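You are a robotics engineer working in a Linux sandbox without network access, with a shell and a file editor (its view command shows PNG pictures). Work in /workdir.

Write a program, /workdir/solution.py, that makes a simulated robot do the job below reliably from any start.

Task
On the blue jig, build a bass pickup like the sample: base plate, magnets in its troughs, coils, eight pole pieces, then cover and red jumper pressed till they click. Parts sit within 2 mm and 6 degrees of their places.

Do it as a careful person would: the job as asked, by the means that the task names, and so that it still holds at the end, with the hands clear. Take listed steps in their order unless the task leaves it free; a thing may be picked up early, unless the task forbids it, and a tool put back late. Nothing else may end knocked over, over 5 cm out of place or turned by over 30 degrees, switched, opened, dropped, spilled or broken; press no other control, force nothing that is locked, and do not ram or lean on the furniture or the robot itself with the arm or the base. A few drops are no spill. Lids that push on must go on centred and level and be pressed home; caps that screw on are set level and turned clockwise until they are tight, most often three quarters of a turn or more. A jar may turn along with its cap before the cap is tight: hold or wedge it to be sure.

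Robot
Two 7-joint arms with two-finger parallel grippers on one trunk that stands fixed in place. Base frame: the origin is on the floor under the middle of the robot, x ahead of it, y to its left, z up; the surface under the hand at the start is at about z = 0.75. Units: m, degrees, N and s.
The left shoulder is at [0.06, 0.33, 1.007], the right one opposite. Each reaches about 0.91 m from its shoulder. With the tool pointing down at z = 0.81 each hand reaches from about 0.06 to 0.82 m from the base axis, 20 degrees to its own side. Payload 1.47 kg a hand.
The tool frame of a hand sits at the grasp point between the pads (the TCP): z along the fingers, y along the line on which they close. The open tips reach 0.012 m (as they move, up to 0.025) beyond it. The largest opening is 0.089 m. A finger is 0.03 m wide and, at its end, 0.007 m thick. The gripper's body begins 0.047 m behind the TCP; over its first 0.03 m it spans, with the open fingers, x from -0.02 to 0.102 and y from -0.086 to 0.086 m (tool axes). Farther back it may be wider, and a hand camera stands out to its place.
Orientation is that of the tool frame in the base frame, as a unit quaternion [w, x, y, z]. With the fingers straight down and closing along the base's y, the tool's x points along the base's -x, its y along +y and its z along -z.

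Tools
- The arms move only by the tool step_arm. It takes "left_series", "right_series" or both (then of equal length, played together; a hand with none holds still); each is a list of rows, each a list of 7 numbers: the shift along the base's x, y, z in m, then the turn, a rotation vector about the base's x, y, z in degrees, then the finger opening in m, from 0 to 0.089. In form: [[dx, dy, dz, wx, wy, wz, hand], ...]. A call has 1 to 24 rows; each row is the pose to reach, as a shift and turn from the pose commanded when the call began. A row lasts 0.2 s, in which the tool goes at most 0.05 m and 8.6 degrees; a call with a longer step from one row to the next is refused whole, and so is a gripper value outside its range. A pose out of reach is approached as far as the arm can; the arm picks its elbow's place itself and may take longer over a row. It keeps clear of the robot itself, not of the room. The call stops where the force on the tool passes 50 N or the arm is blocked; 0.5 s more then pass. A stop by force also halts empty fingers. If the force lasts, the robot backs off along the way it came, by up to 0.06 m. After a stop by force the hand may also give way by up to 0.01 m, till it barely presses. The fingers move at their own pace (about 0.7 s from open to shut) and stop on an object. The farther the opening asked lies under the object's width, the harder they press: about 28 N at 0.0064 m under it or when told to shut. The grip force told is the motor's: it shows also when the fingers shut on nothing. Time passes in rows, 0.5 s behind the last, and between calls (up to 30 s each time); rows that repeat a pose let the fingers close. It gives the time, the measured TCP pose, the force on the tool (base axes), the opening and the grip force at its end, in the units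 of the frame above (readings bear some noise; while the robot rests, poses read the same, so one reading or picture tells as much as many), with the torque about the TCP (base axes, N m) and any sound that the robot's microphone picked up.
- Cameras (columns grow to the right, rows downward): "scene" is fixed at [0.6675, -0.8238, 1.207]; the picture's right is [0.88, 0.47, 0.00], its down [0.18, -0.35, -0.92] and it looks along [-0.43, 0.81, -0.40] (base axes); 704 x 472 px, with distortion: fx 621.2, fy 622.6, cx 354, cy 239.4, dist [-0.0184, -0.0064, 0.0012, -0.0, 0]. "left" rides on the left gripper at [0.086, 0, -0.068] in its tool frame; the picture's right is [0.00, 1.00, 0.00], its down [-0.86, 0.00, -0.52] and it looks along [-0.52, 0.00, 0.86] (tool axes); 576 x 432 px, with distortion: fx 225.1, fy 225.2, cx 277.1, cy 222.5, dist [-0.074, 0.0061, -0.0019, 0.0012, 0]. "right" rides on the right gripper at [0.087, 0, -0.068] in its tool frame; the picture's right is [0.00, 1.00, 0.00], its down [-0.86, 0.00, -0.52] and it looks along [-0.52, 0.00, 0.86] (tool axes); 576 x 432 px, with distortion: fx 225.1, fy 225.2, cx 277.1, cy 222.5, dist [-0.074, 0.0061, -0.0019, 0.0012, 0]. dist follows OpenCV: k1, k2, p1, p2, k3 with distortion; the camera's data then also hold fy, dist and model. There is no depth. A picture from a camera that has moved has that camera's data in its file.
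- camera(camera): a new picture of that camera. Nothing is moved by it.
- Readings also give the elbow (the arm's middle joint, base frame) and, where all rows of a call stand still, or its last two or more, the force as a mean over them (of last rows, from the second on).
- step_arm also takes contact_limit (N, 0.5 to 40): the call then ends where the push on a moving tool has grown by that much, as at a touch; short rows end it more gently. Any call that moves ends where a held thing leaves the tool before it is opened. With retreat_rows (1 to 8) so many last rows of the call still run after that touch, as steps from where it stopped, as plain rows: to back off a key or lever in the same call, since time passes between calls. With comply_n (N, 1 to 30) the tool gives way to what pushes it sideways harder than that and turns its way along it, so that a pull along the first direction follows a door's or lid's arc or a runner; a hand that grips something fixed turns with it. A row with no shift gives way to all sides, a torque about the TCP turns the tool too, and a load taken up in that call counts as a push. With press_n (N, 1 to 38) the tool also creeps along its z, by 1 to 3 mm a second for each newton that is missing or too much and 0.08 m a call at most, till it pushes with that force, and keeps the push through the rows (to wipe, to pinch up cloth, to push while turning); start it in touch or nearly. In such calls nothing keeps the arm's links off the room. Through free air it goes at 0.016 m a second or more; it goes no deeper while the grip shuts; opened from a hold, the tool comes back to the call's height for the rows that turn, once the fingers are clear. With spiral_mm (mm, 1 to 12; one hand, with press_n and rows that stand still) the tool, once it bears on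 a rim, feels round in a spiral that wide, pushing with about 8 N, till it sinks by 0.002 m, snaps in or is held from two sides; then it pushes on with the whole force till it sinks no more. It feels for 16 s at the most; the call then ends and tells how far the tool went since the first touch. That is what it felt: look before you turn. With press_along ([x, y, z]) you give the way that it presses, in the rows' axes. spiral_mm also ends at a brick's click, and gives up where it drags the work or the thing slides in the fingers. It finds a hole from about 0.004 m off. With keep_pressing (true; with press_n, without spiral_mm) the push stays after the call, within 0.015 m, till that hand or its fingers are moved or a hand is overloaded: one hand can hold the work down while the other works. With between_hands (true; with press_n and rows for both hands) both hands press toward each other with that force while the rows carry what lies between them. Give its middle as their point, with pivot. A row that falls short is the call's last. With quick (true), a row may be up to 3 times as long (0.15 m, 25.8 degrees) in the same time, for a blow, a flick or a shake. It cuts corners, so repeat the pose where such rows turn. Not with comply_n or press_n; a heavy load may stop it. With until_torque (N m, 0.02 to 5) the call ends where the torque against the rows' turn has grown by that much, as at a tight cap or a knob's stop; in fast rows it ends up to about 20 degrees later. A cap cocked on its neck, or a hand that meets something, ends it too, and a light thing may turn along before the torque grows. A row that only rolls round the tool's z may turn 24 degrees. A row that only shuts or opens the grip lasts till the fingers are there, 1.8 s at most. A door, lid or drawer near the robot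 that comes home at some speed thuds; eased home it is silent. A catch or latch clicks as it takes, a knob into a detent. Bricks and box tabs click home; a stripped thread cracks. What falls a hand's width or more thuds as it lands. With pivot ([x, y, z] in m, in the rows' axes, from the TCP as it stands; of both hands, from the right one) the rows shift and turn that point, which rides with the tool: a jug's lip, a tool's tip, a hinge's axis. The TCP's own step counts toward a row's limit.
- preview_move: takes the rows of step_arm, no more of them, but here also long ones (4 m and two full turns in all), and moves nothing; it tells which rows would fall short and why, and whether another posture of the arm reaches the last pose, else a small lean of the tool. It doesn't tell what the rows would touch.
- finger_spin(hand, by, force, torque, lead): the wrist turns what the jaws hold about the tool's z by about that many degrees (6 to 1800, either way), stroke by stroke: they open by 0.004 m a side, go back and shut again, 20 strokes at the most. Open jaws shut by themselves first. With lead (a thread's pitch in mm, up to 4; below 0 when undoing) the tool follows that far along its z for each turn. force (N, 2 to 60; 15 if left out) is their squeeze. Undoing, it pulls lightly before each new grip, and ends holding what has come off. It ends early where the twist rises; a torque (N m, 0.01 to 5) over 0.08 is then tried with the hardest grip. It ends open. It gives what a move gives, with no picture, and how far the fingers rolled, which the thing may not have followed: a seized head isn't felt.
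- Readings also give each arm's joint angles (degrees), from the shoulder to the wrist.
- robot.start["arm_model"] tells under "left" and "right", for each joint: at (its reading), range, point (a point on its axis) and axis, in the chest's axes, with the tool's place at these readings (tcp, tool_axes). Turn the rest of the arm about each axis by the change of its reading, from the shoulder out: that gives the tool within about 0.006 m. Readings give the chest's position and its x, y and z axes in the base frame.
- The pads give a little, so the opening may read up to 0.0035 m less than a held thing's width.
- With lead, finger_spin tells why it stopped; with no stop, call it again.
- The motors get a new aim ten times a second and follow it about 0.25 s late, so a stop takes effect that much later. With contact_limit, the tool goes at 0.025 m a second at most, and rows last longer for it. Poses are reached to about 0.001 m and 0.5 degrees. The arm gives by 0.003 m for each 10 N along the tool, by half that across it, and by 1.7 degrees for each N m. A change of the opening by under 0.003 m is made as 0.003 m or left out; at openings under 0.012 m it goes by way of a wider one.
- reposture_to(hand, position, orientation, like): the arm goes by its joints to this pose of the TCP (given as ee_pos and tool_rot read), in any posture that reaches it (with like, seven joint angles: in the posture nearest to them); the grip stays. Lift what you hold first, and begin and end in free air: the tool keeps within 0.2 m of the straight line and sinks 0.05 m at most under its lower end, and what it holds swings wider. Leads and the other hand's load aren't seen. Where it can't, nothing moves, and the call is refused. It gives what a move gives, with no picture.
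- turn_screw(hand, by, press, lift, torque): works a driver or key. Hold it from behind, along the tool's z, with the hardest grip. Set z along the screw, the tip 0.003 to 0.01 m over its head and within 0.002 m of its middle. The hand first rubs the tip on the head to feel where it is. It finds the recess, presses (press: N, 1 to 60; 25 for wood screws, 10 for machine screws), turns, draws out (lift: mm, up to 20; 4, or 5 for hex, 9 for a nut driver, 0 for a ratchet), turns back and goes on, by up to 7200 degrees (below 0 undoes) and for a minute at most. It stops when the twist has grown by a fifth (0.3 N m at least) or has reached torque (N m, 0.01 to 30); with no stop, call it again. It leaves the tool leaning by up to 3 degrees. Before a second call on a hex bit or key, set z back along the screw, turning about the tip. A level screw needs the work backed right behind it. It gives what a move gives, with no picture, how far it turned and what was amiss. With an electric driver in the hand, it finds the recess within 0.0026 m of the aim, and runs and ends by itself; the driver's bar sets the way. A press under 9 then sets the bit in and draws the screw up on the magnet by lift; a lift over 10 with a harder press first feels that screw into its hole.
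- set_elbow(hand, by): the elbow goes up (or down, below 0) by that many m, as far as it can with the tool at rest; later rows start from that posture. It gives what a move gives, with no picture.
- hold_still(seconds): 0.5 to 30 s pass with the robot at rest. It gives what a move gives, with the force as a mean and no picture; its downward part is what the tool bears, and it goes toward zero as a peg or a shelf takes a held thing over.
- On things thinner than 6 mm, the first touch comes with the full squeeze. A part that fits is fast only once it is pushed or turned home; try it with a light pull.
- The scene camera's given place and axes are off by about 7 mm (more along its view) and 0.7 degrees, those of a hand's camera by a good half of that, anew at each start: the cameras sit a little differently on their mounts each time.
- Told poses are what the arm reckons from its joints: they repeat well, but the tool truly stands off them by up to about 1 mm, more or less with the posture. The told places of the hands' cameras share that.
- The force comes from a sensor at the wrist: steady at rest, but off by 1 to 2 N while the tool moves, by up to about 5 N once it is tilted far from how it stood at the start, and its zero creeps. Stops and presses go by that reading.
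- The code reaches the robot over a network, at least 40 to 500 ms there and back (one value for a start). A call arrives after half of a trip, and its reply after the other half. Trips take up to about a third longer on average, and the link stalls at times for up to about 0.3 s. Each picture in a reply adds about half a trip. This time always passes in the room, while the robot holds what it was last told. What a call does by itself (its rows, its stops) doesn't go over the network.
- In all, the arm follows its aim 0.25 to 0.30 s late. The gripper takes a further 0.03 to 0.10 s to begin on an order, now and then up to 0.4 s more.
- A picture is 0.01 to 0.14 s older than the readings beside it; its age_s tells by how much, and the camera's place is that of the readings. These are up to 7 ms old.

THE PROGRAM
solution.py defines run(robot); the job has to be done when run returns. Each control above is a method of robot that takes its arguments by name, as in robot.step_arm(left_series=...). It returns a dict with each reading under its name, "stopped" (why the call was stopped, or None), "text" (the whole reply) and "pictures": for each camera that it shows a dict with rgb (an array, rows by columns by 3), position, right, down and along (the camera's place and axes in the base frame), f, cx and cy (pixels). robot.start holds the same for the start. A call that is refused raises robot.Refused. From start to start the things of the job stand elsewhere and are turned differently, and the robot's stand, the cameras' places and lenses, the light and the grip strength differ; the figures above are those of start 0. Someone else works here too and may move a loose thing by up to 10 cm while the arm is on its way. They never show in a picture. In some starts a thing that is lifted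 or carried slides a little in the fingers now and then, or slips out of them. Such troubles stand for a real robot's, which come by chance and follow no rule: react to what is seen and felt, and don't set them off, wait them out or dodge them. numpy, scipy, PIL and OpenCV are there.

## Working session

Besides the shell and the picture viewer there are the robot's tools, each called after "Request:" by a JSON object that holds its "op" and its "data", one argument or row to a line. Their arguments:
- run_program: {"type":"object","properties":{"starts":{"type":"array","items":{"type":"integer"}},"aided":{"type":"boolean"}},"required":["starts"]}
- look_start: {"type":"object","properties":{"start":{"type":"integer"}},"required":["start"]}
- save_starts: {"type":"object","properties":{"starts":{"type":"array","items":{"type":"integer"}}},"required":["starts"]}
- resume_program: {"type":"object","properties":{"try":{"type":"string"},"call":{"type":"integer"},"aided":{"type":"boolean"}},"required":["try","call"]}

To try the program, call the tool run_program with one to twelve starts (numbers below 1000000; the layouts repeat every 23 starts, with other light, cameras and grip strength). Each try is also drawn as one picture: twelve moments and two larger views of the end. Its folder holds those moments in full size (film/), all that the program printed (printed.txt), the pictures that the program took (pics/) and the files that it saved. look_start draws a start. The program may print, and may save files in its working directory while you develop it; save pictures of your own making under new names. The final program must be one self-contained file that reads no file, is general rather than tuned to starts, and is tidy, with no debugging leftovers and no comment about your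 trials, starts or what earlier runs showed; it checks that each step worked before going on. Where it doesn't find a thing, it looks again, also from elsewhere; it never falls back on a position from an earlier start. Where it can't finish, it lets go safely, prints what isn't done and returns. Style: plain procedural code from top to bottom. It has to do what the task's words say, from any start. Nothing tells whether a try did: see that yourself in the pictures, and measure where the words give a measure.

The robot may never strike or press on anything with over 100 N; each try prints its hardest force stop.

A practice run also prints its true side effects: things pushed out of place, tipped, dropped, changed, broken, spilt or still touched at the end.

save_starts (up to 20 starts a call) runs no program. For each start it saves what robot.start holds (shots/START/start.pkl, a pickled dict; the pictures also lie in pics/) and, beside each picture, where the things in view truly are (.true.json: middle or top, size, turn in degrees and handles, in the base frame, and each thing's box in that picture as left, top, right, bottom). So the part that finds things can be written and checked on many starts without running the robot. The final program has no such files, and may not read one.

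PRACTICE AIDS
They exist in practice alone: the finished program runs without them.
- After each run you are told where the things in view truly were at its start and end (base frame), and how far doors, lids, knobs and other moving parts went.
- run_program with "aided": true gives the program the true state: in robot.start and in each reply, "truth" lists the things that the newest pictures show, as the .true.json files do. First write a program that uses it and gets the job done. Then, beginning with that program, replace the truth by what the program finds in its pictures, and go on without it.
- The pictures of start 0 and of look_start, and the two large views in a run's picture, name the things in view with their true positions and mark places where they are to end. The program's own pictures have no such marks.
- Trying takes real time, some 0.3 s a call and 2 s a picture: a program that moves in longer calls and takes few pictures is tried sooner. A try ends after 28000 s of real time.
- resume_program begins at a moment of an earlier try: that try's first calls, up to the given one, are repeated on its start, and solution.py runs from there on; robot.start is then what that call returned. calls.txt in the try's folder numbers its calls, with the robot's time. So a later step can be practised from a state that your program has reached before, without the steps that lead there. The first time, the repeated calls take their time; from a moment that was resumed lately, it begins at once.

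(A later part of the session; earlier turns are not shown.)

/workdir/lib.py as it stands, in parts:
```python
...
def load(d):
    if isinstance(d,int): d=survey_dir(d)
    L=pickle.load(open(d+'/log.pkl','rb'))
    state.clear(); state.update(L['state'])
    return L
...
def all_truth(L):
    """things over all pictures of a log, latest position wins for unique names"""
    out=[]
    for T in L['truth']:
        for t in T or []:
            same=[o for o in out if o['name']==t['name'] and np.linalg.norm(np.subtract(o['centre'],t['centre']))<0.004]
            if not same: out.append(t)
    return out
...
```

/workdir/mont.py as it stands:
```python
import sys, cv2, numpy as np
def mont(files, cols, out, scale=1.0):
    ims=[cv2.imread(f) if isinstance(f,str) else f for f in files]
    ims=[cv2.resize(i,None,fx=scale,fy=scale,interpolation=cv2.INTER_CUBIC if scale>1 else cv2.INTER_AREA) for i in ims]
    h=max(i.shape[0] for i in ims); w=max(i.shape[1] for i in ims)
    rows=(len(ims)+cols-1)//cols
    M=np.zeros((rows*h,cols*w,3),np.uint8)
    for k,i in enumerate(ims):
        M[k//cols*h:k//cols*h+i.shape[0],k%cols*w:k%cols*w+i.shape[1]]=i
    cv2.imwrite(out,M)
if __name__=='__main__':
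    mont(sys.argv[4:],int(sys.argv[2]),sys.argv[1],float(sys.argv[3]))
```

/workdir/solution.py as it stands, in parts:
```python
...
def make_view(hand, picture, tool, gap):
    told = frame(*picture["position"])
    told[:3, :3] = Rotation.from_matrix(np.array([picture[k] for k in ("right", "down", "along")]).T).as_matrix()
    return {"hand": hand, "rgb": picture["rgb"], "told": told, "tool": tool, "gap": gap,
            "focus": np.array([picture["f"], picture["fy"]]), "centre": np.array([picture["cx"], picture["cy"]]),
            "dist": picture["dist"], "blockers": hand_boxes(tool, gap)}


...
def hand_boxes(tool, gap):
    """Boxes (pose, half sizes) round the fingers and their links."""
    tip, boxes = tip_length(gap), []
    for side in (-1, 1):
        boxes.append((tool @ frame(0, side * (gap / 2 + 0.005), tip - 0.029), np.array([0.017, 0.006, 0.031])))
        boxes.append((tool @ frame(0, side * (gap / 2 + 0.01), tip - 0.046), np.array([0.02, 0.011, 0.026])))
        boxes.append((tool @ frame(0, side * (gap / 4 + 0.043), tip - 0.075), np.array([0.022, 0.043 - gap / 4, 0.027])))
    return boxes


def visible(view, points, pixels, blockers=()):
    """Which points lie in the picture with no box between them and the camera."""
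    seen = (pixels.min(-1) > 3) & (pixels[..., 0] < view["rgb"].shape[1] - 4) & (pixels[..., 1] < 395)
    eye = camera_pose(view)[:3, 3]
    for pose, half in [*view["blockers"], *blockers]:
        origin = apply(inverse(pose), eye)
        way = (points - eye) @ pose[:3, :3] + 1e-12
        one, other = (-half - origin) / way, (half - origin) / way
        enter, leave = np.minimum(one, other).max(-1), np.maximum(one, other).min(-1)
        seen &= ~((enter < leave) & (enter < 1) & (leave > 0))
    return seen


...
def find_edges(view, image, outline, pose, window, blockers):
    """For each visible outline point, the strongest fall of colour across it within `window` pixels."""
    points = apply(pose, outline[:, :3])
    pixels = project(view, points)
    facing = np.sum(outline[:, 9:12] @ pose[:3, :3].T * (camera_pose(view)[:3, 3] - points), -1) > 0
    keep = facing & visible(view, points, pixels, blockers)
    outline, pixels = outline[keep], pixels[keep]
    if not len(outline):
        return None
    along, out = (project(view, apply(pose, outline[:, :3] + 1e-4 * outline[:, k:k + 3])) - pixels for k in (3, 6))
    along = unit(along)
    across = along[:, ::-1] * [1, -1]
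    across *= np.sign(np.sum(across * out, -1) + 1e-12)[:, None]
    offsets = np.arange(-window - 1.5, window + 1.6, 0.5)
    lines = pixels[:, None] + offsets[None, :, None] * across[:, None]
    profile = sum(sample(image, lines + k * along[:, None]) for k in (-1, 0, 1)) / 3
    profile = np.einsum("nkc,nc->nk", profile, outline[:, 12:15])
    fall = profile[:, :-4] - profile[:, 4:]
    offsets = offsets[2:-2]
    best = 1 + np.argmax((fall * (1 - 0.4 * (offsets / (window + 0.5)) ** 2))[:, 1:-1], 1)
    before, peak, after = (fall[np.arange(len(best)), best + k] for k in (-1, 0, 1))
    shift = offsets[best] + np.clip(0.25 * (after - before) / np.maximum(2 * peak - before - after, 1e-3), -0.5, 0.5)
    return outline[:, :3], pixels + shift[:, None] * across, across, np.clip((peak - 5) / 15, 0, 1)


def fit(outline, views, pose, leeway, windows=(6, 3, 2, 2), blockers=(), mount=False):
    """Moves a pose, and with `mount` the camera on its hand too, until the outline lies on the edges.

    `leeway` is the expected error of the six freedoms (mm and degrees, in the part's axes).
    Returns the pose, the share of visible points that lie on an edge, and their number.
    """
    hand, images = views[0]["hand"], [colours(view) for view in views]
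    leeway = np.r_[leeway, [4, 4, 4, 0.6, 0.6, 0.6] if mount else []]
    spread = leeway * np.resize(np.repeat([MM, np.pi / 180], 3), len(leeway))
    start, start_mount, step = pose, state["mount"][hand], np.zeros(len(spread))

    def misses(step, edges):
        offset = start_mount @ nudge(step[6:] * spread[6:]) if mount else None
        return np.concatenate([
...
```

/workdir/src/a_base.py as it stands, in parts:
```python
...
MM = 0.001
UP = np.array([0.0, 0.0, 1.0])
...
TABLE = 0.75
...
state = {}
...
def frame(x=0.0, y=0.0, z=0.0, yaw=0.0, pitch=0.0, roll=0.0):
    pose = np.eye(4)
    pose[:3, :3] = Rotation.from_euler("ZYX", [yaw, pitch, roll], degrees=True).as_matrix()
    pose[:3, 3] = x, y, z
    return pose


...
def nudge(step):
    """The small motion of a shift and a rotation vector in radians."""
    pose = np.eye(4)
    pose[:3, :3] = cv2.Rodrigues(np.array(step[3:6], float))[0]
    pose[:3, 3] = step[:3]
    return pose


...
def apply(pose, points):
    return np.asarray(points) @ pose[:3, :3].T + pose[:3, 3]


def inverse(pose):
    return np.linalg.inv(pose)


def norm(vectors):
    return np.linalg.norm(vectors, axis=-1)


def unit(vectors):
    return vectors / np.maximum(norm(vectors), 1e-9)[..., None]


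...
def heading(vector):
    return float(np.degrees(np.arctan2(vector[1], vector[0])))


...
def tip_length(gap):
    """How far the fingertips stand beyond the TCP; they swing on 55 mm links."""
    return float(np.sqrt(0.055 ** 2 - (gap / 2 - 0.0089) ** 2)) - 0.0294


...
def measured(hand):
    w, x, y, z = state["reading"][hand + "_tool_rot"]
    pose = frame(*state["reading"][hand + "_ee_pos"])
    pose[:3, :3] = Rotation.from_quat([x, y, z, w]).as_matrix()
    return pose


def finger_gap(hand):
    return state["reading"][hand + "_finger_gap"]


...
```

View /workdir/v/a.png

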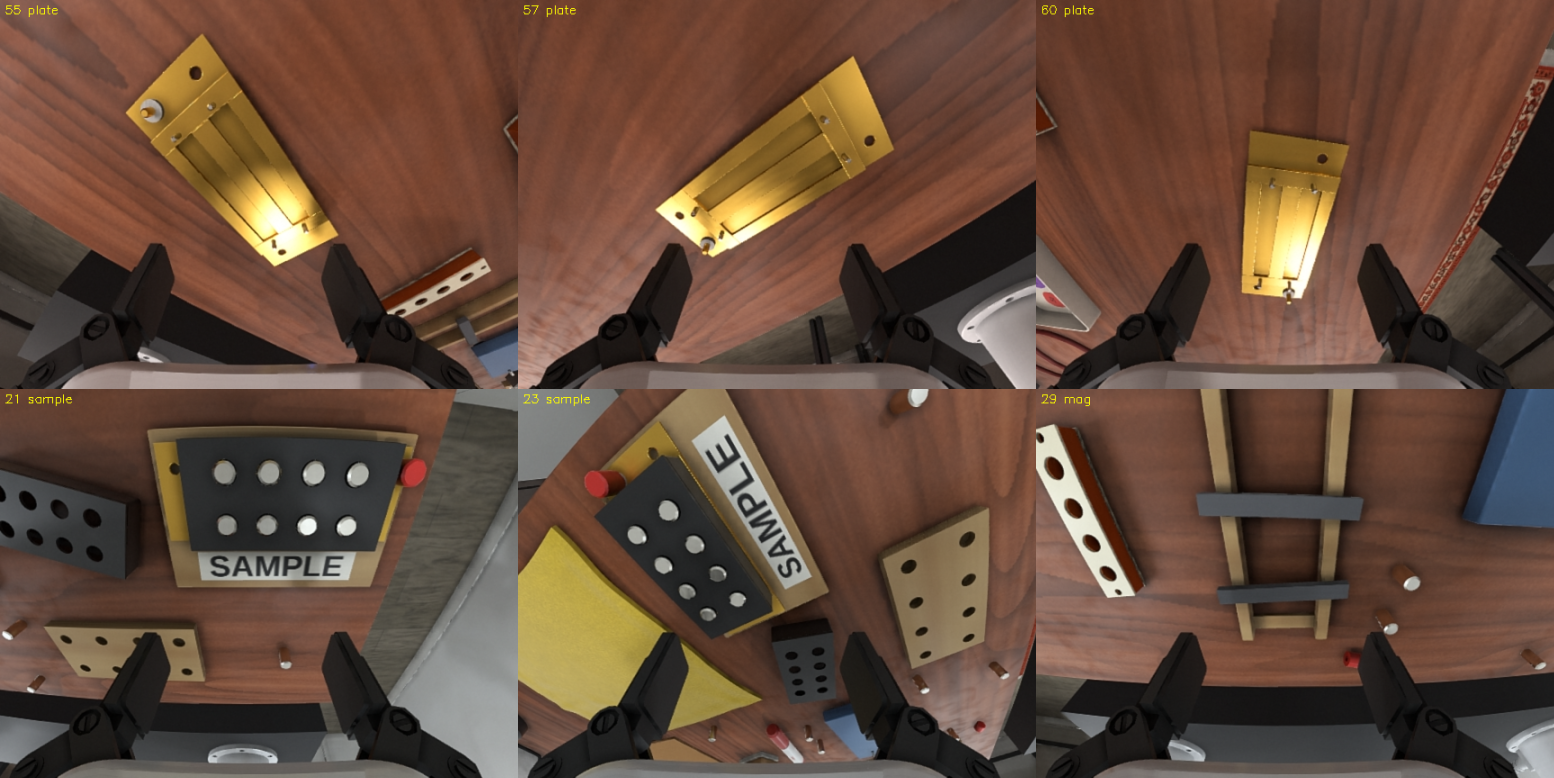

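```bash
cd /workdir && cp -r src src_old && cat > src/b_cam.py <<'EOF'
# ---------------------------------------------------------------- pictures

def take_view(hand):
    picture = state["robot"].camera(camera=hand)["pictures"][hand]
    return make_view(hand, picture, measured(hand), finger_gap(hand))


def make_view(hand, picture, tool, gap):
    told = frame(*picture["position"])
    told[:3, :3] = Rotation.from_matrix(np.array([picture[k] for k in ("right", "down", "along")]).T).as_matrix()
    return {"hand": hand, "rgb": picture["rgb"], "told": told, "tool": tool, "gap": gap,
            "focus": np.array([picture["f"], picture["fy"]]), "centre": np.array([picture["cx"], picture["cy"]]),
            "dist": picture["dist"], "blockers": hand_boxes(tool, gap)}


def camera_pose(view):
    return view["told"] @ state["mount"][view["hand"]]


def colours(view):
    return view["rgb"].astype(np.float32) * state["gain"][view["hand"]]


def share_of(view, *shades):
    """How well each pixel fits a shade: bounds on log red/green, log green/blue and brightness."""
    red, green, blue = cv2.split(cv2.log(colours(view) + 8))
    traits, best = (red - green, green - blue, (red + green + blue) / 3), 0
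    for reddish, greenish, bright in shades:
        bounds = (reddish, greenish, np.log(np.add(bright, 8)).tolist())
        margins = [np.minimum(trait - low, high - trait) for trait, (low, high) in zip(traits, bounds)]
        best = np.maximum(best, np.clip(np.minimum.reduce(margins) / 0.08 + 0.5, 0, 1))
    return best


def project(view, points, camera=None):
    local = apply(inverse(camera_pose(view) if camera is None else camera), points)
    depth = np.maximum(local[..., 2], MM)
    x, y = np.clip(local[..., 0] / depth, -3, 3), np.clip(local[..., 1] / depth, -3, 3)
    k1, k2, p1, p2 = view["dist"][:4]
    square = x * x + y * y
    radial = 1 + square * (k1 + k2 * square)
    bent = np.stack([x * radial + 2 * p1 * x * y + p2 * (square + 2 * x * x),
                     y * radial + 2 * p2 * x * y + p1 * (square + 2 * y * y)], -1)
    return bent * view["focus"] + view["centre"]


def sample(image, pixels):
    pixels = pixels.astype(np.float32)
    return cv2.remap(image, pixels[..., 0], pixels[..., 1], cv2.INTER_LINEAR, borderMode=cv2.BORDER_REPLICATE)


def hand_boxes(tool, gap):
    """Boxes (pose, half sizes) round the fingers and their links."""
    tip, boxes = tip_length(gap), []
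    for side in (-1, 1):
        boxes.append((tool @ frame(0, side * (gap / 2 + 0.005), tip - 0.029), np.array([0.017, 0.006, 0.031])))
        boxes.append((tool @ frame(0, side * (gap / 2 + 0.01), tip - 0.046), np.array([0.02, 0.011, 0.026])))
        boxes.append((tool @ frame(0, side * (gap / 4 + 0.043), tip - 0.075), np.array([0.022, 0.043 - gap / 4, 0.027])))
    return boxes


def visible(view, points, blockers=()):
    """Which points lie in the picture with no box between them and the camera."""
    pixels, eye = project(view, points), camera_pose(view)[:3, 3]
    seen = (pixels.min(-1) > 3) & (pixels[..., 0] < view["rgb"].shape[1] - 4) & (pixels[..., 1] < 395)
    for pose, half in [*view["blockers"], *blockers]:
        origin = apply(inverse(pose), eye)
        way = (points - eye) @ pose[:3, :3] + 1e-12
        one, other = (-half - origin) / way, (half - origin) / way
        enter, leave = np.minimum(one, other).max(-1), np.maximum(one, other).min(-1)
        seen &= ~((enter < leave) & (enter < 1) & (leave > 0))
    return seen


def plan_grid(centre, half_length, half_width, cell):
    """Points in the plane of a pose; columns run along its x, rows along its y."""
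    x, y = np.meshgrid(*(np.arange(-round(half / cell), round(half / cell) + 1) * cell for half in (half_length, half_width)))
    return apply(centre, np.stack([x, y, 0 * x], -1))


def from_above(view, image, grid):
    """An image's values on a grid of points, and how sharply the view shows each of them (0 if not at all)."""
    coarse, size = grid[::3, ::3], grid.shape[1::-1]
    rays = camera_pose(view)[:3, 3] - coarse
    sharpness = visible(view, coarse) * rays[..., 2] / norm(rays) ** 3
    sharpness = cv2.resize(cv2.erode(sharpness, np.ones((2, 2))), None, fx=3, fy=3, interpolation=cv2.INTER_NEAREST)
    return sample(image, project(view, grid)), sharpness[:size[1], :size[0]]


def mean_at(views, points, picture):
    """The mean of `picture(view)` at those of the points that the views show."""
    values = np.concatenate([sample(picture(view), project(view, points)[None])[0][visible(view, points)] for view in views])
    return float(values.mean()) if len(values) else 0.0


# ---------------------------------------------------------------- fitting a part's edges to pictures
# An outline has one row per edge point: its place, the edge's direction, the way out of the part, the normals of
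# the two faces that meet there, and the mix of red, green and blue that falls on the way out.
# A point counts in a picture where just one of its two faces is turned to the camera.

def edge(start, end, outward, one, other, mix):
    count = max(1, int(norm(end - start) / 2))
    points = start + (end - start) * ((np.arange(count) + 0.5) / count)[:, None]
    return np.hstack([points * MM, np.tile(np.r_[unit(end - start), outward, one, other, mix], (count, 1))])


def box(half_length, half_width):
    return np.array([[1, -1, 0], [1, 1, 0], [-1, 1, 0], [-1, -1, 0]]) * [half_length, half_width, 0]


def circle(radius, x=0.0, y=0.0):
    angles = np.arange(16) * np.pi / 8
    return np.stack([np.cos(angles), np.sin(angles), 0 * angles], -1) * radius * 1.02 + [x, y, 0]


def sides(corners):
    ends = np.roll(corners, -1, 0)
    normals = unit(np.cross(ends - corners, UP))
    return zip(corners, ends, normals, np.roll(normals, -1, 0))


def rim(corners, top, mix):
    """The edges of a top face; sizes in mm."""
    return np.vstack([edge(start + top * UP, end + top * UP, out, UP, 0 * UP, mix) for start, end, out, _ in sides(corners)])


def prism(corners, top, mix):
    """The edges of an upright body that can stand out against its background; sizes in mm."""
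    rows = []
    for start, end, out, following in sides(corners):
        rows += [edge(start + top * UP, end + top * UP, out + UP, UP, out, mix), edge(start, end, out - UP, -UP, out, mix),
                 edge(end, end + top * UP, out + following, out, following, mix)]
    return np.vstack(rows)


def carried(pose, outline):
    """An outline as it lies in another frame."""
    directions = (outline[:, 3:15].reshape(-1, 3) @ pose[:3, :3].T).reshape(-1, 12)
    return np.hstack([apply(pose, outline[:, :3]), directions, outline[:, 15:]])


def find_edges(view, image, outline, pose, window, blockers):
    """For each visible outline point, the strongest fall of colour across it within `window` pixels."""
    placed = carried(pose, outline)
    one, other = (np.sum(placed[:, k:k + 3] * (camera_pose(view)[:3, 3] - placed[:, :3]), -1) > 0 for k in (9, 12))
    keep = (one != other) & visible(view, placed[:, :3], blockers)
    if not keep.any():
        return None
    placed = placed[keep]
    pixels = project(view, placed[:, :3])
    along, out = (project(view, placed[:, :3] + 1e-4 * placed[:, k:k + 3]) - pixels for k in (3, 6))
    along = unit(along)
    across = along[:, ::-1] * [1, -1]
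    across *= np.sign(np.sum(across * out, -1) + 1e-12)[:, None]
    offsets = np.arange(-window - 1.5, window + 1.6, 0.5)
    lines = pixels[:, None] + offsets[None, :, None] * across[:, None]
    profile = sum(sample(image, lines + k * along[:, None]) for k in (-1, 0, 1)) / 3
    profile = np.einsum("nkc,nc->nk", profile, placed[:, 15:])
    fall = profile[:, :-4] - profile[:, 4:]
    offsets = offsets[2:-2]
    best = 1 + np.argmax((fall * (1 - 0.4 * (offsets / (window + 0.5)) ** 2))[:, 1:-1], 1)
    before, peak, after = (fall[np.arange(len(best)), best + k] for k in (-1, 0, 1))
    shift = offsets[best] + np.clip(0.25 * (after - before) / np.maximum(2 * peak - before - after, 1e-3), -0.5, 0.5)
    return outline[keep, :3], pixels + shift[:, None] * across, across, np.clip((peak - 5) / 15, 0, 1)


def fit(outline, views, pose, leeway, windows=(6, 3, 2, 2), blockers=(), mount=False):
    """Moves a pose, and with `mount` the camera on its hand too, until the outline lies on the edges.

    `leeway` is the expected error of the six freedoms (mm and degrees, in the part's axes).
    Returns the pose and the share of the visible points that lie on an edge.
    """
    hand, images = views[0]["hand"], [colours(view) for view in views]
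    leeway = np.r_[leeway, [4, 4, 4, 0.6, 0.6, 0.6] if mount else []]
    spread = leeway * np.resize(np.repeat([MM, np.pi / 180], 3), len(leeway))
    start, start_mount, step = pose, state["mount"][hand], np.zeros(len(spread))

    def misses(step, edges):
        offset = start_mount @ nudge(step[6:] * spread[6:]) if mount else None
        return np.concatenate([
            np.sum((project(view, apply(start @ nudge(step * spread), points),
                            view["told"] @ offset if mount else None) - found) * across, -1)
            for view, points, found, across, _ in edges])

    for window in windows:
        edges = [(view, *found) for view, image in zip(views, images)
                 if (found := find_edges(view, image, outline, pose, window, blockers))]
        if not edges:
            return start, 0.0
        strength = np.concatenate([found[4] for found in edges])
        miss = misses(step, edges)
        slopes = np.stack([(misses(step + 0.01 * axis, edges) - miss) / 0.01 for axis in np.eye(len(step))], -1)
        change = np.zeros(len(step))
        for scale in (window, window / 2, window / 4, window / 4):
            weight = strength / (1 + ((miss + slopes @ change) / scale) ** 2) ** 2
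            normal = slopes.T * weight @ slopes + np.eye(len(step))
            change = -np.linalg.solve(normal, slopes.T * weight @ miss + step)
        step, miss = step + change, miss + slopes @ change
        pose = start @ nudge(step * spread)
        if mount:
            state["mount"][hand] = start_mount @ nudge(step[6:] * spread[6:])
    return pose, float(np.mean((np.abs(miss) < 1.0) & (strength > 0.4)))


EOF
cat > src/c_parts.py <<'EOF'
# ---------------------------------------------------------------- the parts
# A part's frame sits in the middle of its underside, with x along its length. Sizes here are in mm.

ANY = (-9, 9)
WOOD = (0.3, 0.66), (0.06, 0.42), (15, 150)
TAN = (0.1, 0.3), (0.16, 0.45), (70, 220)
BLUE = (-9, -0.12), (-9, -0.15), (25, 250)
BRASS = (-0.1, 0.4), (0.42, 1.2), (45, 400)
GLARE = (-0.2, 0.25), (-0.2, 0.8), (235, 900)
STEEL = (-0.1, 0.13), (-0.2, 0.04), (68, 160)
CREAM = (-0.08, 0.17), (-0.05, 0.19), (135, 900)
SILVER = (-0.2, 0.17), (-0.22, 0.11), (118, 900)
BLACK = (-0.2, 0.17), (-0.25, 0.07), (-4, 125)
RED = (0.7, 9), (-0.3, 0.3), (45, 220)

BLUER = np.array([-0.7, 0.0, 0.7])
YELLOWER = np.array([-0.35, 1.0, -0.55])
GREYER = np.array([-0.6, -0.4, 0.75])
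WHITER = np.array([0.0, 0.2, 0.4])
REDDER = np.array([0.5, -0.85, 0.0])

BORES = [(x, 0) for x in (-28.5, -9.5, 9.5, 28.5)]
POLE_PLACES = [(x, y) for y in (11.5, -11.5) for x, _ in BORES]
TERMINAL = np.array([57.0, 13.0, 2.5]) * MM


def define(name, size, shades, outline, **more):
    return {"name": name, "size": np.array(size) * MM, "shades": shades, "outline": outline,
            "holes": [], "round": False, "bases": (0,), **more}


def lying(part, **more):
    """A round part on its side; `upright` is its standing frame as seen from the lying one."""
    width, _, height = part["size"]
    upright = frame(-height / 2, 0, width / 2, pitch=90)
    return define(part["name"], np.array([height, width, width]) / MM, part["shades"], carried(upright, part["outline"]),
                  upright=upright, **more)


FLANGE, FRAME = prism(box(65, 25), 1.5, YELLOWER), prism(box(48.5, 25), 3.5, YELLOWER)
JIG = define("jig", (160, 80, 15), [BLUE], prism(box(80, 40), 15, BLUER))
SAMPLE = define("sample", (96, 48, 31), [BLACK], rim(box(48, 24), 31, GREYER), holes=POLE_PLACES)
PLATE = define("base plate", (130, 50, 3.5), [BRASS, GLARE], bases=(4,), outline=np.vstack(
    [FLANGE[(abs(FLANGE[:, 0]) > 0.05) | (FLANGE[:, 2] == 0)], FRAME[(abs(FRAME[:, 1]) > 0.0249) & (FRAME[:, 2] > 0.003)]]))
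MAGNET = define("magnet", (76, 10, 5), [STEEL], prism(box(38, 5), 5, GREYER), bases=(12, 0))
COIL = define("coil", (90, 21, 13), [CREAM], holes=BORES, outline=np.vstack(
    [rim(box(45, 10.5), 13, WHITER), *(rim(circle(5.1, *bore), 13, -WHITER) for bore in BORES)]))
POLE = define("pole piece", (9.5, 9.5, 18), [SILVER], rim(circle(4.3), 17.7, WHITER), round=True)
COVER = define("cover", (96, 48, 18), [BLACK], prism(box(48, 24), 18, GREYER))
JUMPER = define("red jumper", (12, 12, 15), [RED], prism(circle(6), 15, REDDER), round=True)
LYING_POLE = lying(POLE)
LYING_JUMPER = lying(JUMPER)


# ---------------------------------------------------------------- finding parts

def beyond(part, points):
    """How far points, given in a part's frame, lie outside its footprint (below 0 inside)."""
    if part["round"]:
        return norm(points[..., :2]) - part["size"][0] / 2
    return (np.abs(points[..., :2]) - part["size"][:2] / 2).max(-1)


def stencil(part, yaw, cell):
    """Weights that add up a part's shade on its top face and take off the same shade around it."""
    reach = norm(part["size"][:2]) / 2 + 0.007
    points = plan_grid(frame(yaw=-yaw), reach, reach, cell)
    outside = beyond(part, points)
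    for hole in part["holes"]:
        outside = np.maximum(outside, 0.005 - norm(points[..., :2] - np.multiply(hole, MM)))
    inner, outer = outside < -0.0012, (outside > 0.0008) & (outside < 0.006)
    return (inner / inner.sum() - outer / outer.sum()).astype(np.float32)


def search(part, views, centre, half_length, half_width, bases=None, least=0.4):
    """Places in an area where the views show something of a part's shade and shape, as (score, pose), best first."""
    cell, found = max(0.001, min(0.003, part["size"][0] / 40)), []
    images = [share_of(view, *part["shades"]) for view in views]
    yaws = [0] if part["round"] else np.arange(0, 180, 6 if part["size"][0] > 0.05 else 15)
    for base in np.multiply(bases or part["bases"], MM):
        level = frame(*centre[:2, 3], TABLE + base + part["size"][2] * (0.75 if "upright" in part else 1), heading(centre[:3, 0]))
        grid, total, weight = plan_grid(level, half_length, half_width, cell), 0, 1e-9
        for view, image in zip(views, images):
            values, sharpness = from_above(view, image, grid)
            total, weight = total + values * sharpness ** 2, weight + sharpness ** 2
        likeness = (total / weight).astype(np.float32)
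        scores = np.array([cv2.filter2D(likeness, -1, stencil(part, yaw, cell), borderType=cv2.BORDER_CONSTANT) for yaw in yaws])
        best = scores.max(0)
        for row, column in np.argwhere((best > least) & (best == cv2.dilate(best, np.ones((7, 7))))):
            yaw = heading(centre[:3, 0]) + yaws[scores[:, row, column].argmax()]
            found.append((float(best[row, column]), frame(*grid[row, column, :2], TABLE + base, yaw)))
    kept = []
    for score, pose in sorted(found, key=lambda entry: -entry[0]):
        if all(beyond(part, apply(inverse(other), pose[:3, 3])) > 0.4 * part["size"][1] for _, other in kept):
            kept.append((score, pose))
    return kept


EOF
cat > t_det.py <<'EOF'
from lib import *
K={'PLATE':(PLATE,'base plate'),'MAGNET':(MAGNET,'magnet bar'),'COIL':(COIL,'wound coil'),'POLE':(POLE,'pole piece'),'COVER':(COVER,'pickup cover'),'LJ':(LYING_JUMPER,'red jumper'),'LP':(LYING_POLE,'pole piece'),'SAMPLE':(SAMPLE,'mounted sample')}
for key in sys.argv[1].split(','):
  part,name=K[key]
  for k in (map(int,sys.argv[2:]) if len(sys.argv)>2 else range(23)):
    L=load(k); T=[t for t in all_truth(L) if t['name']==name]
    if key=='POLE': T=[t for t in T if t['tilt']<45]
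    if key=='LP': T=[t for t in T if t['tilt']>45]
    t0=time.time()
    jig=state['jig0']
    F=search(part,L['views'][14:],jig@frame(-0.06,0),0.54,0.23,least=0.3)
    good=[];bad=[]
    for s,p in F:
        d=[norm(p[:2,3]-t['centre'][:2]) for t in T]
        if d and min(d)<0.008:
            t=T.pop(int(np.argmin(d))); good.append((s,min(d)*1000))
        else: bad.append('%.2f@%d,%d'%(s,*(apply(inverse(jig),p[:3,3])[:2]*1000)))
    print(key,k,'min %.2f err %.1f'%(min([g[0] for g in good] or [0]),max([g[1] for g in good] or [0])),'MISS %d'%len(T) if T else '',' '.join(bad[:6]),'%.1fs'%(time.time()-t0) if k==0 else '')
EOF
mv src/d_jig.py src_old/d_jig.py.cur; python3 t_det.py PLATE,MAGNET,COIL 2>&1 | cut -c1-110
```

```text
PLATE 0 min 0.84 err 1.9   0.2s
PLATE 1 min 0.73 err 3.5   
PLATE 2 min 0.83 err 2.7   
PLATE 3 min 0.81 err 2.6  0.32@-486,138 
PLATE 4 min 0.78 err 2.6   
PLATE 5 min 0.76 err 2.9  0.36@203,210 
PLATE 6 min 0.75 err 1.6   
PLATE 7 min 0.81 err 1.9  0.34@239,210 
PLATE 8 min 0.77 err 2.7   
PLATE 9 min 0.83 err 1.2   
PLATE 10 min 0.71 err 1.5   
PLATE 11 min 0.78 err 1.8   
PLATE 12 min 0.79 err 3.1   
PLATE 13 min 0.81 err 1.6   
PLATE 14 min 0.79 err 1.9   
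PLATE 15 min 0.79 err 2.6   
PLATE 16 min 0.69 err 1.1   
PLATE 17 min 0.80 err 1.0  0.31@252,210 
PLATE 18 min 0.86 err 2.2   
PLATE 19 min 0.74 err 2.3   
PLATE 20 min 0.84 err 3.3  0.34@-489,159 
PLATE 21 min 0.74 err 3.2   
PLATE 22 min 0.87 err 2.0   
MAGNET 0 min 0.91 err 1.9  0.30@435,205 0.8s
MAGNET 1 min 0.97 err 1.9  0.52@443,224 0.47@-544,190 0.46@-500,190 0.44@-498,180 0.44@443,197 0.44@441,-226 
MAGNET 2 min 0.95 err 1.0  0.54@443,207 0.44@-498,191 0.40@54,-110 0.38@86,-140 0.32@55,-129 0.31@-497,115 
MAGNET 3 min 0.88 err 1.0  0.38@443,-226 0.33@443,220 0.31@475,-193 0.31@475,72 0.30@439,195 
MAGNET 4 min 0.95 err 3.4  0.51@443,180 0.49@475,193 0.47@443,218 0.35@473,129 0.33@169,41 0.33@-495,191 
MAGNET 5 min 0.96 err 1.8  0.53@441,178 0.51@475,167 0.46@-493,193 0.45@443,224 0.40@-540,195 0.40@310,-15 
MAGNET 6 min 0.91 err 2.2  0.53@-458,-199 0.49@443,184 0.42@-485,125 0.39@-331,-199 0.37@-533,125 0.36@437,207
MAGNET 7 min 0.92 err 3.0  0.49@441,195 0.48@443,224 0.47@475,-191 0.37@453,-170 0.37@453,-153 0.36@443,-226 
MAGNET 8 min 0.87 err 2.3  0.52@422,-226 0.48@445,224 0.46@443,195 0.45@422,-203 0.36@416,-190 0.33@475,208 
MAGNET 9 min 0.94 err 1.5  0.56@443,197 0.45@443,68 0.45@441,216 0.32@194,-43 0.31@-316,132 
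MAGNET 10 min 0.88 err 1.6  0.58@473,-191 0.57@422,-226 0.47@443,189 0.43@454,-155 0.42@453,-174 0.40@420,-207
MAGNET 11 min 0.94 err 1.8  0.77@-147,-151 0.47@-498,115 0.40@-466,-220 0.38@-326,125 0.36@-567,150 0.33@441,6
MAGNET 12 min 0.94 err 2.2  0.46@169,72 0.45@443,214 0.39@449,197 0.36@413,193 0.34@350,36 0.34@177,34 
MAGNET 13 min 0.92 err 1.2  0.46@443,191 0.42@454,224 0.40@187,60 0.36@443,34 
MAGNET 14 min 0.95 err 1.6  0.57@475,193 0.51@443,224 0.50@-548,193 0.50@441,178 0.47@-504,191 0.43@-540,182 
MAGNET 15 min 0.94 err 0.9  0.57@399,-226 0.44@445,224 0.43@409,-216 0.39@443,191 
MAGNET 16 min 0.92 err 0.7  0.50@443,190 0.50@443,226 0.40@426,216 0.37@185,60 0.34@-227,119 0.33@428,26 
MAGNET 17 min 0.93 err 3.3  0.60@443,-226 0.55@475,-193 0.51@456,-203 0.46@443,222 0.43@441,191 0.38@179,55 
MAGNET 18 min 0.90 err 2.2  0.67@-504,121 0.65@-472,155 0.52@441,195 0.49@-574,155 0.42@-544,191 0.42@-500,193
MAGNET 19 min 0.90 err 0.8  0.63@443,197 0.57@473,-191 0.55@443,-226 0.55@399,-226 0.42@454,-172 0.41@453,-155
MAGNET 20 min 0.87 err 1.2  0.63@-67,-106 0.59@-29,-115 0.57@443,188 0.49@-48,-112 0.49@434,201 0.47@-487,119 
MAGNET 21 min 0.88 err 1.0  0.50@441,182 0.43@473,-193 0.42@435,203 0.42@475,199 0.39@464,-199 0.38@-493,117 
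MAGNET 22 min 0.97 err 0.7  0.46@443,189 0.39@-529,191 0.39@443,224 0.38@-540,203 0.37@475,108 0.37@-493,201 
COIL 0 min 0.92 err 2.5  0.61@317,-11 0.59@437,215 0.53@-1,125 0.46@-518,137 0.41@-500,188 0.40@-467,157 0.3s
COIL 1 min 0.38 err 1.6  0.49@317,-15 0.44@-471,150 0.43@-505,117 0.42@-505,182 0.36@-345,-4 0.32@437,220 
COIL 2 min 0.91 err 2.5  0.59@320,-11 0.48@-514,175 0.47@-512,128 0.43@-1,123 0.40@-469,152 0.32@-235,-63 
COIL 3 min 0.67 err 1.2  0.59@322,-24 0.48@437,202 0.46@-465,141 0.45@-501,103 0.43@2,110 0.40@-498,175 
COIL 4 min 0.55 err 2.2  0.52@327,-20 0.50@-498,119 0.45@-465,153 0.45@-498,166 0.44@5,117 0.33@-260,24 
COIL 5 min 0.35 err 1.0  0.59@327,-17 0.49@-462,155 0.46@-496,121 0.42@5,121 0.40@-496,170 0.32@-237,74 
COIL 6 min 0.30 err 1.6  0.61@327,-13 0.50@-512,137 0.48@444,202 0.41@-494,193 0.41@5,126 0.41@-460,159 
COIL 7 min 0.92 err 1.6  0.54@317,-15 0.47@-471,159 0.44@-505,125 0.43@-505,191 0.42@-3,123 0.32@-273,-166 
COIL 8 min 0.73 err 1.0  0.50@315,-15 0.47@-471,153 0.43@-505,184 0.40@437,220 0.37@-505,117 0.34@437,191 
COIL 9 min 0.88 err 2.1  0.63@324,-11 0.52@5,125 0.49@-494,135 0.43@-494,191 0.42@-460,157 0.32@-332,-191 
COIL 10 min 0.67 err 1.2  0.58@315,-20 0.51@437,213 0.48@-471,155 0.46@-505,121 0.45@-8,119 0.40@-505,189 
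COIL 11 min 0.88 err 1.9  0.60@320,-13 0.50@437,202 0.48@-1,121 0.48@-521,128 0.42@-467,148 0.42@-500,182 
COIL 12 min 0.91 err 1.8  0.49@333,-11 0.43@-456,157 0.42@-487,123 0.38@11,125 0.36@437,189 0.35@-489,193 
COIL 13 min 0.87 err 1.8  0.51@-500,168 0.50@322,-15 0.46@-503,121 0.42@0,121 0.33@-125,-159 0.33@-372,-92 
COIL 14 min 0.94 err 1.0  0.45@-471,153 0.42@-505,117 0.41@-505,184 0.39@317,-15 0.32@-420,-17 0.32@-314,24 
COIL 15 min 0.62 err 1.7  0.54@320,-13 0.51@-1,121 0.46@-469,155 0.43@-503,186 0.41@-503,119 0.32@-458,35 
COIL 16 min 0.61 err 2.4  0.49@315,-22 0.47@-505,119 0.45@-469,153 0.41@-503,186 0.33@-3,117 0.30@-492,153 
COIL 17 min 0.79 err 1.6  0.57@329,-13 0.46@-496,126 0.44@7,123 0.44@-462,162 0.43@-496,177 0.41@437,197 
COIL 18 min 0.89 err 1.3  0.59@313,-11 0.47@-528,135 0.46@437,204 0.42@-12,126 0.38@-518,177 0.32@-338,-47 
COIL 19 min 0.88 err 1.4  0.51@317,-15 0.49@-505,119 0.48@437,195 0.46@-471,153 0.39@-505,168 0.32@-264,-150 
COIL 20 min 0.87 err 1.3  0.65@329,-13 0.47@-510,132 0.43@5,123 0.42@-458,155 0.42@-494,186 0.40@437,195 
COIL 21 min 0.80 err 1.9  0.63@322,-13 0.47@-498,130 0.44@-465,152 0.43@-1,121 0.42@-501,186 0.35@444,200 
COIL 22 min 0.95 err 1.4  0.55@324,-15 0.50@-496,128 0.48@-462,162 0.48@3,123 0.45@-496,177 0.38@437,215 
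```

```bash
cd /workdir && python3 t_det.py POLE,COVER,LJ,SAMPLE 2>&1 | cut -c1-92 | awk '{k[NR]=$0} END{for(i=1;i<=NR;i++) if (i%2==1 || k[i] ~ /MISS/) print k[i]}'; python3 t_det.py LP 5 16 3
```

```text
POLE 0 min 0.89 err 2.3  0.75@337,21 0.70@-572,194 0.68@405,206 0.67@314,21 0.64@336,45 0.64
POLE 2 min 0.97 err 1.5  0.73@461,203 0.67@-559,162 0.63@418,203 0.62@335,24 0.61@292,22 0.6
POLE 4 min 0.89 err 2.3  0.69@336,20 0.68@357,20 0.67@315,20 0.65@-546,188 0.64@295,20 0.64@
POLE 6 min 0.96 err 2.1  0.70@-460,-226 0.69@-369,27 0.67@-564,197 0.66@-567,140 0.65@-567,1
POLE 8 min 0.97 err 2.9  0.76@343,23 0.75@321,23 0.69@300,22 0.65@281,23 0.63@476,-177 0.62@
POLE 10 min 0.94 err 1.6  0.84@344,17 0.79@323,17 0.78@477,108 0.72@302,17 0.67@281,17 0.66@
POLE 12 min 0.93 err 2.3  0.67@476,144 0.65@476,133 0.57@476,227 0.57@324,-226 0.56@476,181 
POLE 14 min 0.88 err 2.1  0.77@346,26 0.74@324,26 0.72@304,26 0.67@-558,188 0.61@477,227 0.6
POLE 16 min 0.90 err 1.7  0.77@344,14 0.74@323,15 0.68@-575,161 0.65@302,15 0.63@-575,176 0.
POLE 18 min 0.94 err 2.4  0.77@-577,190 0.64@-579,128 0.63@406,195 0.60@477,195 0.59@-581,17
POLE 20 min 0.95 err 1.8  0.74@434,225 0.71@416,227 0.69@435,-226 0.68@412,187 0.64@347,20 0
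POLE 22 min 0.94 err 1.7  0.70@354,24 0.66@333,24 0.64@312,24 0.63@477,138 0.61@477,226 0.61
COVER 1 min 0.80 err 1.8  0.66@335,-208 0.60@314,33 0.59@431,-208 0.42@458,-122 0.41@223,-20
COVER 3 min 0.82 err 2.2  0.61@319,21 0.58@434,-208 0.52@340,-213 0.42@-319,120 0.41@458,-16
COVER 5 min 0.83 err 1.4  0.59@434,-208 0.58@326,31 0.45@-324,134 0.44@458,-165 0.37@-544,15
COVER 7 min 0.79 err 1.5  0.72@333,-208 0.62@314,33 0.57@432,-208 0.47@218,-208 0.43@-328,13
COVER 9 min 0.85 err 0.4  0.66@319,33 0.38@-319,139 0.35@429,119 0.30@427,-9 
COVER 11 min 0.86 err 0.4  0.69@312,31 0.38@-331,132 0.38@422,120 0.35@420,-9 0.31@-278,216 
COVER 13 min 0.81 err 2.2  0.61@352,-211 0.61@434,-208 0.58@321,31 0.46@-319,134 0.35@-549,1
COVER 15 min 0.85 err 1.6  0.76@338,-208 0.58@434,-208 0.52@316,33 0.48@458,-122 0.39@-324,1
COVER 17 min 0.82 err 1.5  0.71@340,-208 0.61@432,-208 0.58@326,36 0.46@-326,141 0.43@458,-1
COVER 19 min 0.83 err 1.6  0.68@338,-208 0.58@432,-208 0.56@314,31 0.44@458,-119 0.38@225,-2
COVER 21 min 0.86 err 0.4  0.65@312,31 0.37@-326,134 0.37@424,105 0.34@427,-14 0.32@-273,218
LJ 0 min 0.88 err 1.5  0.73@-51,135 0.66@-231,217 0.66@-359,152 0.65@-274,139 0.62@-264,210 
LJ 2 min 0.94 err 1.3  0.78@-52,131 0.70@-231,213 0.65@-265,206 0.64@-554,142 0.63@-297,199 
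LJ 4 min 0.88 err 1.6  0.86@-44,125 0.65@84,105 0.62@-539,148 0.59@-323,226 0.57@-270,134 0.
LJ 6 min 0.92 err 0.9  0.67@-223,219 0.67@-268,142 0.66@-309,202 0.66@-42,135 0.66@83,114 0.
LJ 8 min 0.94 err 1.0  0.80@-54,128 0.62@-364,130 0.61@73,108 0.61@-548,152 0.61@-549,140 0.
LJ 10 min 0.95 err 1.9  0.83@-53,127 0.66@-547,154 0.64@74,105 0.62@-231,216 0.60@-279,137 0
LJ 12 min 0.97 err 0.6  0.84@-37,133 0.66@-264,123 0.61@-530,152 0.59@90,114 0.57@-304,205 0
LJ 14 min 0.92 err 1.2  0.85@-52,128 0.64@74,108 0.61@40,113 0.60@-548,140 0.57@-363,128 0.5
LJ 16 min 0.94 err 0.8  0.80@-52,126 0.67@-546,152 0.64@-319,196 0.61@74,105 0.61@-229,213 0
LJ 18 min 0.84 err 2.6  0.67@-282,138 0.66@-235,217 0.64@-365,151 0.61@-554,161 0.61@66,114 
LJ 20 min 0.89 err 1.1  0.75@-41,132 0.72@-220,217 0.66@83,112 0.65@-268,138 0.63@-350,152 0
LJ 22 min 0.89 err 2.1  0.85@-44,133 0.65@82,111 0.65@-269,143 0.63@-272,126 0.62@-542,159 0
SAMPLE 0 min 0.00 err 0.0 MISS 1 0.96@312,31 0.53@156,-2 0.53@355,-208 0.48@-463,-208 0.45@2
SAMPLE 1 min 0.00 err 0.0 MISS 1 0.90@312,28 0.56@160,0 0.47@335,-206 0.42@434,-208 0.34@458
SAMPLE 2 min 0.00 err 0.0 MISS 1 0.91@312,31 0.60@45,-120 0.35@427,-105 
SAMPLE 3 min 0.00 err 0.0 MISS 1 0.91@316,19 0.55@168,0 0.52@343,-208 0.40@432,-208 0.30@458
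SAMPLE 4 min 0.00 err 0.0 MISS 1 0.90@321,24 0.51@367,-208 0.50@165,16 0.41@456,-184 0.31@41
SAMPLE 5 min 0.00 err 0.0 MISS 1 0.88@321,26 0.48@367,-208 0.43@158,24 0.42@458,-184 0.31@41
SAMPLE 6 min 0.00 err 0.0 MISS 1 0.93@321,28 0.40@148,36 
SAMPLE 7 min 0.00 err 0.0 MISS 1 0.92@312,28 0.53@177,19 0.48@333,-206 0.41@434,-208 0.32@45
SAMPLE 8 min 0.00 err 0.0 MISS 1 0.91@309,28 0.54@160,7 0.44@323,-206 0.36@458,-110 0.36@398
SAMPLE 9 min 0.00 err 0.0 MISS 1 0.95@319,31 0.56@182,-21 
SAMPLE 10 min 0.00 err 0.0 MISS 1 0.87@309,23 0.55@338,-208 0.49@170,14 0.42@434,-208 0.33@4
SAMPLE 11 min 0.00 err 0.0 MISS 1 0.93@312,28 0.50@160,14 
SAMPLE 12 min 0.00 err 0.0 MISS 1 0.72@328,33 0.45@434,-206 0.44@158,45 
SAMPLE 13 min 0.00 err 0.0 MISS 1 0.90@319,26 0.47@352,-206 0.46@458,-184 0.45@170,36 0.32@-
SAMPLE 14 min 0.00 err 0.0 MISS 1 0.87@312,26 0.49@357,-208 0.46@148,2 0.44@429,194 0.42@455
SAMPLE 15 min 0.00 err 0.0 MISS 1 0.91@314,28 0.61@175,-16 0.45@338,-206 0.42@434,-208 0.35@
SAMPLE 16 min 0.00 err 0.0 MISS 1 0.94@309,21 0.55@333,-208 0.47@167,36 0.41@434,-208 0.34@2
SAMPLE 17 min 0.00 err 0.0 MISS 1 0.90@324,31 0.47@170,26 0.44@340,-206 0.39@458,-184 0.32@-
SAMPLE 18 min 0.00 err 0.0 MISS 1 0.88@304,33 0.50@165,9 0.30@415,108 
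SAMPLE 19 min 0.00 err 0.0 MISS 1 0.91@312,26 0.55@338,-206 0.52@170,2 0.42@434,-208 0.35@45
SAMPLE 20 min 0.00 err 0.0 MISS 1 0.94@321,28 0.52@-57,-110 0.31@432,-24 
SAMPLE 21 min 0.00 err 0.0 MISS 1 0.88@316,28 0.53@182,28 
SAMPLE 22 min 0.00 err 0.0 MISS 1 0.91@319,28 0.54@160,11 0.51@350,-206 0.38@456,-184 
LP 5 min 0.99 err 0.9  0.79@477,145 0.75@38,117 0.70@-32,128 0.66@276,-16 0.65@-556,199 0.63@-350,-223 
LP 16 min 0.97 err 1.2  0.71@25,113 0.67@-566,113 0.66@264,-22 0.65@-379,-57 0.65@477,220 0.65@477,193 
LP 3 min 0.00 err 0.0  0.69@-559,129 0.66@-33,114 0.65@271,-24 0.62@477,223 0.61@363,-25 0.60@-561,99 
```

```bash
cd /workdir
python3 - <<'EOF'
import re
p='/workdir/src/c_parts.py'; s=open(p).read()
s=s[:s.index('def stencil(')]
s=s.replace('''"holes": [], "round": False, "bases": (0,), **more}''','''"holes": [], "round": False, "bases": (0,), "ground": [WOOD, TAN, BLUE], **more}''')
s=s.replace('holes=POLE_PLACES)','holes=POLE_PLACES,\n                ground=[WOOD, TAN, BRASS, CREAM])')
s=s.replace('JIG = define("jig", (160, 80, 15), [BLUE], prism(box(80, 40), 15, BLUER))','JIG = define("jig", (160, 80, 15), [BLUE], prism(box(80, 40), 15, BLUER), ground=[WOOD, TAN])')
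s+='''def stencils(part, yaw, cell):
    """Weights that average over a part's top face, less its holes, and over a band around it."""
    reach = norm(part["size"][:2]) / 2 + 0.007
    points = plan_grid(frame(yaw=-yaw), reach, reach, cell)
    outside = beyond(part, points)
    hole = np.min([norm(points[..., :2] - np.multiply(place, MM)) for place in part["holes"]] + [outside + 1], 0)
    face, band = (outside < -0.0012) & (hole > 0.0062), (outside > 0.001) & (outside < 0.006)
    return ((face / face.sum() - 0.4 * (hole < 0.004) / max((hole < 0.004).sum(), 1)).astype(np.float32),
            (band / band.sum()).astype(np.float32))


def search(part, views, centre, half_length, half_width, bases=None, least=0.4):
    """Places in an area where the views show a part's shade and shape on bare ground, as (score, pose), best first."""
    cell, found = max(0.001, min(0.003, part["size"][0] / 40)), []
    images = [cv2.merge([share_of(view, *part["shades"]), share_of(view, *part["ground"])]) for view in views]
    yaws = [0] if part["round"] else np.arange(0, 180, 6 if part["size"][0] > 0.05 else 15)
    for base in np.multiply(bases or part["bases"], MM):
        top = TABLE + base + part["size"][2] * (0.75 if "upright" in part else 1)
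        grid, total, weight = plan_grid(frame(*centre[:2, 3], top, heading(centre[:3, 0])), half_length, half_width, cell), 0, 1e-9
        for view, image in zip(views, images):
            values, sharpness = from_above(view, image, grid)
            total, weight = total + values * sharpness[..., None] ** 2, weight + sharpness[..., None] ** 2
        shade, ground = cv2.split((total / weight).astype(np.float32))
        clutter = (shade + (1 - ground) * (weight[..., 0] > 1e-6)).astype(np.float32) / 2
        scores = np.array([cv2.filter2D(shade, -1, face, borderType=cv2.BORDER_CONSTANT) - cv2.filter2D(clutter, -1, band)
                           for face, band in (stencils(part, yaw, cell) for yaw in yaws)])
        best = scores.max(0)
        for row, column in np.argwhere((best > least) & (best == cv2.dilate(best, np.ones((7, 7))))):
            yaw = heading(centre[:3, 0]) + yaws[scores[:, row, column].argmax()]
            found.append((float(best[row, column]), frame(*grid[row, column, :2], TABLE + base, yaw)))
    kept = []
    for score, pose in sorted(found, key=lambda entry: -entry[0]):
        if all(beyond(part, apply(inverse(other), pose[:3, 3])) > 0.4 * part["size"][1] for _, other in kept):
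            kept.append((score, pose))
    return kept


'''
open(p,'w').write(s)
EOF
cat > t_det.py <<'EOF'
from lib import *
K={'PLATE':(PLATE,'base plate'),'MAGNET':(MAGNET,'magnet bar'),'COIL':(COIL,'wound coil'),'POLE':(POLE,'pole piece'),'COVER':(COVER,'pickup cover'),'LJ':(LYING_JUMPER,'red jumper'),'LP':(LYING_POLE,'pole piece'),'SAMPLE':(SAMPLE,'mounted sample')}
for key in sys.argv[1].split(','):
  part,name=K[key]; G=[];B=[]
  for k in (map(int,sys.argv[2:]) if len(sys.argv)>2 else range(23)):
    L=load(k); T=[t for t in all_truth(L) if t['name']==name]
    if key=='POLE': T=[t for t in T if t['tilt']<45]
    if key=='LP': T=[t for t in T if t['tilt']>45]
    jig=state['jig0']
    F=search(part,L['views'][14:],jig@frame(-0.06,0),0.54,0.23,least=0.2)
    for s,p in F:
        d=[norm(p[:2,3]-t['centre'][:2]) for t in T]
        if d and min(d)<(0.03 if key=='SAMPLE' else 0.008):
            t=T.pop(int(np.argmin(d))); G.append((round(s,2),k))
        else: B.append((round(s,2),k,*(apply(inverse(jig),p[:3,3])[:2]*1000).astype(int).tolist()))
    G+=[(0,k)]*len(T)
  print(key,'true',sorted(G)[:9],'\n   false',sorted(B)[::-1][:9])
EOF
python3 t_det.py PLATE,MAGNET,COIL,POLE,COVER,LJ,LP,SAMPLE
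```

```text
PLATE true [(0.55, 16), (0.65, 1), (0.66, 10), (0.67, 6), (0.67, 21), (0.68, 5), (0.7, 8), (0.7, 14), (0.71, 4)] 
   false [(0.23, 9, -393, -33), (0.22, 17, -350, -146), (0.21, 20, -411, 42), (0.21, 14, -258, -110), (0.2, 14, -371, 0)]
MAGNET true [(0.74, 6), (0.75, 18), (0.75, 21), (0.76, 10), (0.77, 17), (0.78, 18), (0.78, 20), (0.78, 20), (0.79, 3)] 
   false [(0.62, 11, -149, -151), (0.42, 20, -67, -106), (0.41, 20, -29, -115), (0.38, 18, -470, 155), (0.32, 18, -502, 119), (0.31, 20, 435, 203), (0.31, 14, 428, 176), (0.3, 21, -217, 123), (0.3, 20, -44, -79)]
COIL true [(0, 1), (0, 4), (0, 5), (0, 6), (0, 8), (0.36, 10), (0.43, 15), (0.44, 3), (0.47, 16)] 
   false [(0.48, 21, 322, -13), (0.48, 20, 329, -13), (0.48, 9, 324, -11), (0.46, 8, -257, -139), (0.44, 6, 327, -13), (0.44, 0, 317, -11), (0.43, 2, 320, -11), (0.42, 11, 318, -13), (0.42, 3, 322, -24)]
POLE true [(0.75, 18), (0.77, 0), (0.78, 17), (0.78, 18), (0.79, 17), (0.8, 4), (0.83, 12), (0.83, 13), (0.85, 1)] 
   false [(0.59, 18, -577, 190), (0.59, 9, -217, 127), (0.58, 11, -243, 124), (0.57, 1, -527, 229), (0.56, 11, -229, 123), (0.56, 0, -572, 194), (0.55, 6, -331, -150), (0.55, 2, 461, 203), (0.53, 14, -206, -110)]
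COVER true [(0.66, 13), (0.68, 2), (0.68, 12), (0.68, 16), (0.69, 8), (0.7, 7), (0.72, 1), (0.72, 6), (0.72, 10)] 
   false [(0.45, 11, 312, 31), (0.45, 9, 319, 31), (0.43, 6, 319, 31), (0.42, 20, 319, 31), (0.42, 17, -326, 139), (0.42, 0, 309, 33), (0.4, 13, -331, 134), (0.4, 8, -323, 129), (0.4, 5, -314, 131)]
LJ true [(0.76, 18), (0.8, 19), (0.81, 4), (0.82, 0), (0.83, 21), (0.84, 22), (0.86, 9), (0.86, 20), (0.87, 3)] 
   false [(0.74, 4, -44, 125), (0.74, 3, -49, 117), (0.73, 22, -44, 132), (0.73, 15, -51, 128), (0.73, 14, -52, 128), (0.72, 12, -37, 133), (0.72, 10, -53, 127), (0.72, 7, -53, 132), (0.71, 13, -45, 129)]
LP true [(0.96, 16), (0.98, 5)] 
   false [(0.68, 18, 352, -11), (0.68, 6, 367, -14), (0.68, 0, 358, -12), (0.67, 11, 267, -13), (0.64, 21, 362, -14), (0.64, 11, 359, -13), (0.63, 22, 272, -15), (0.63, 20, 367, -13), (0.63, 9, 366, -13)]
SAMPLE true [(0.45, 12), (0.58, 14), (0.59, 10), (0.6, 5), (0.64, 4), (0.65, 8), (0.65, 17), (0.65, 22), (0.66, 19)] 
   false [(0.47, 15, 175, -16), (0.42, 1, 160, 0), (0.41, 3, 168, 0), (0.4, 8, 163, 7), (0.38, 22, 160, 11), (0.38, 9, 184, -21), (0.38, 2, 45, -120), (0.35, 19, 170, 0), (0.35, 7, 177, 19)]
```

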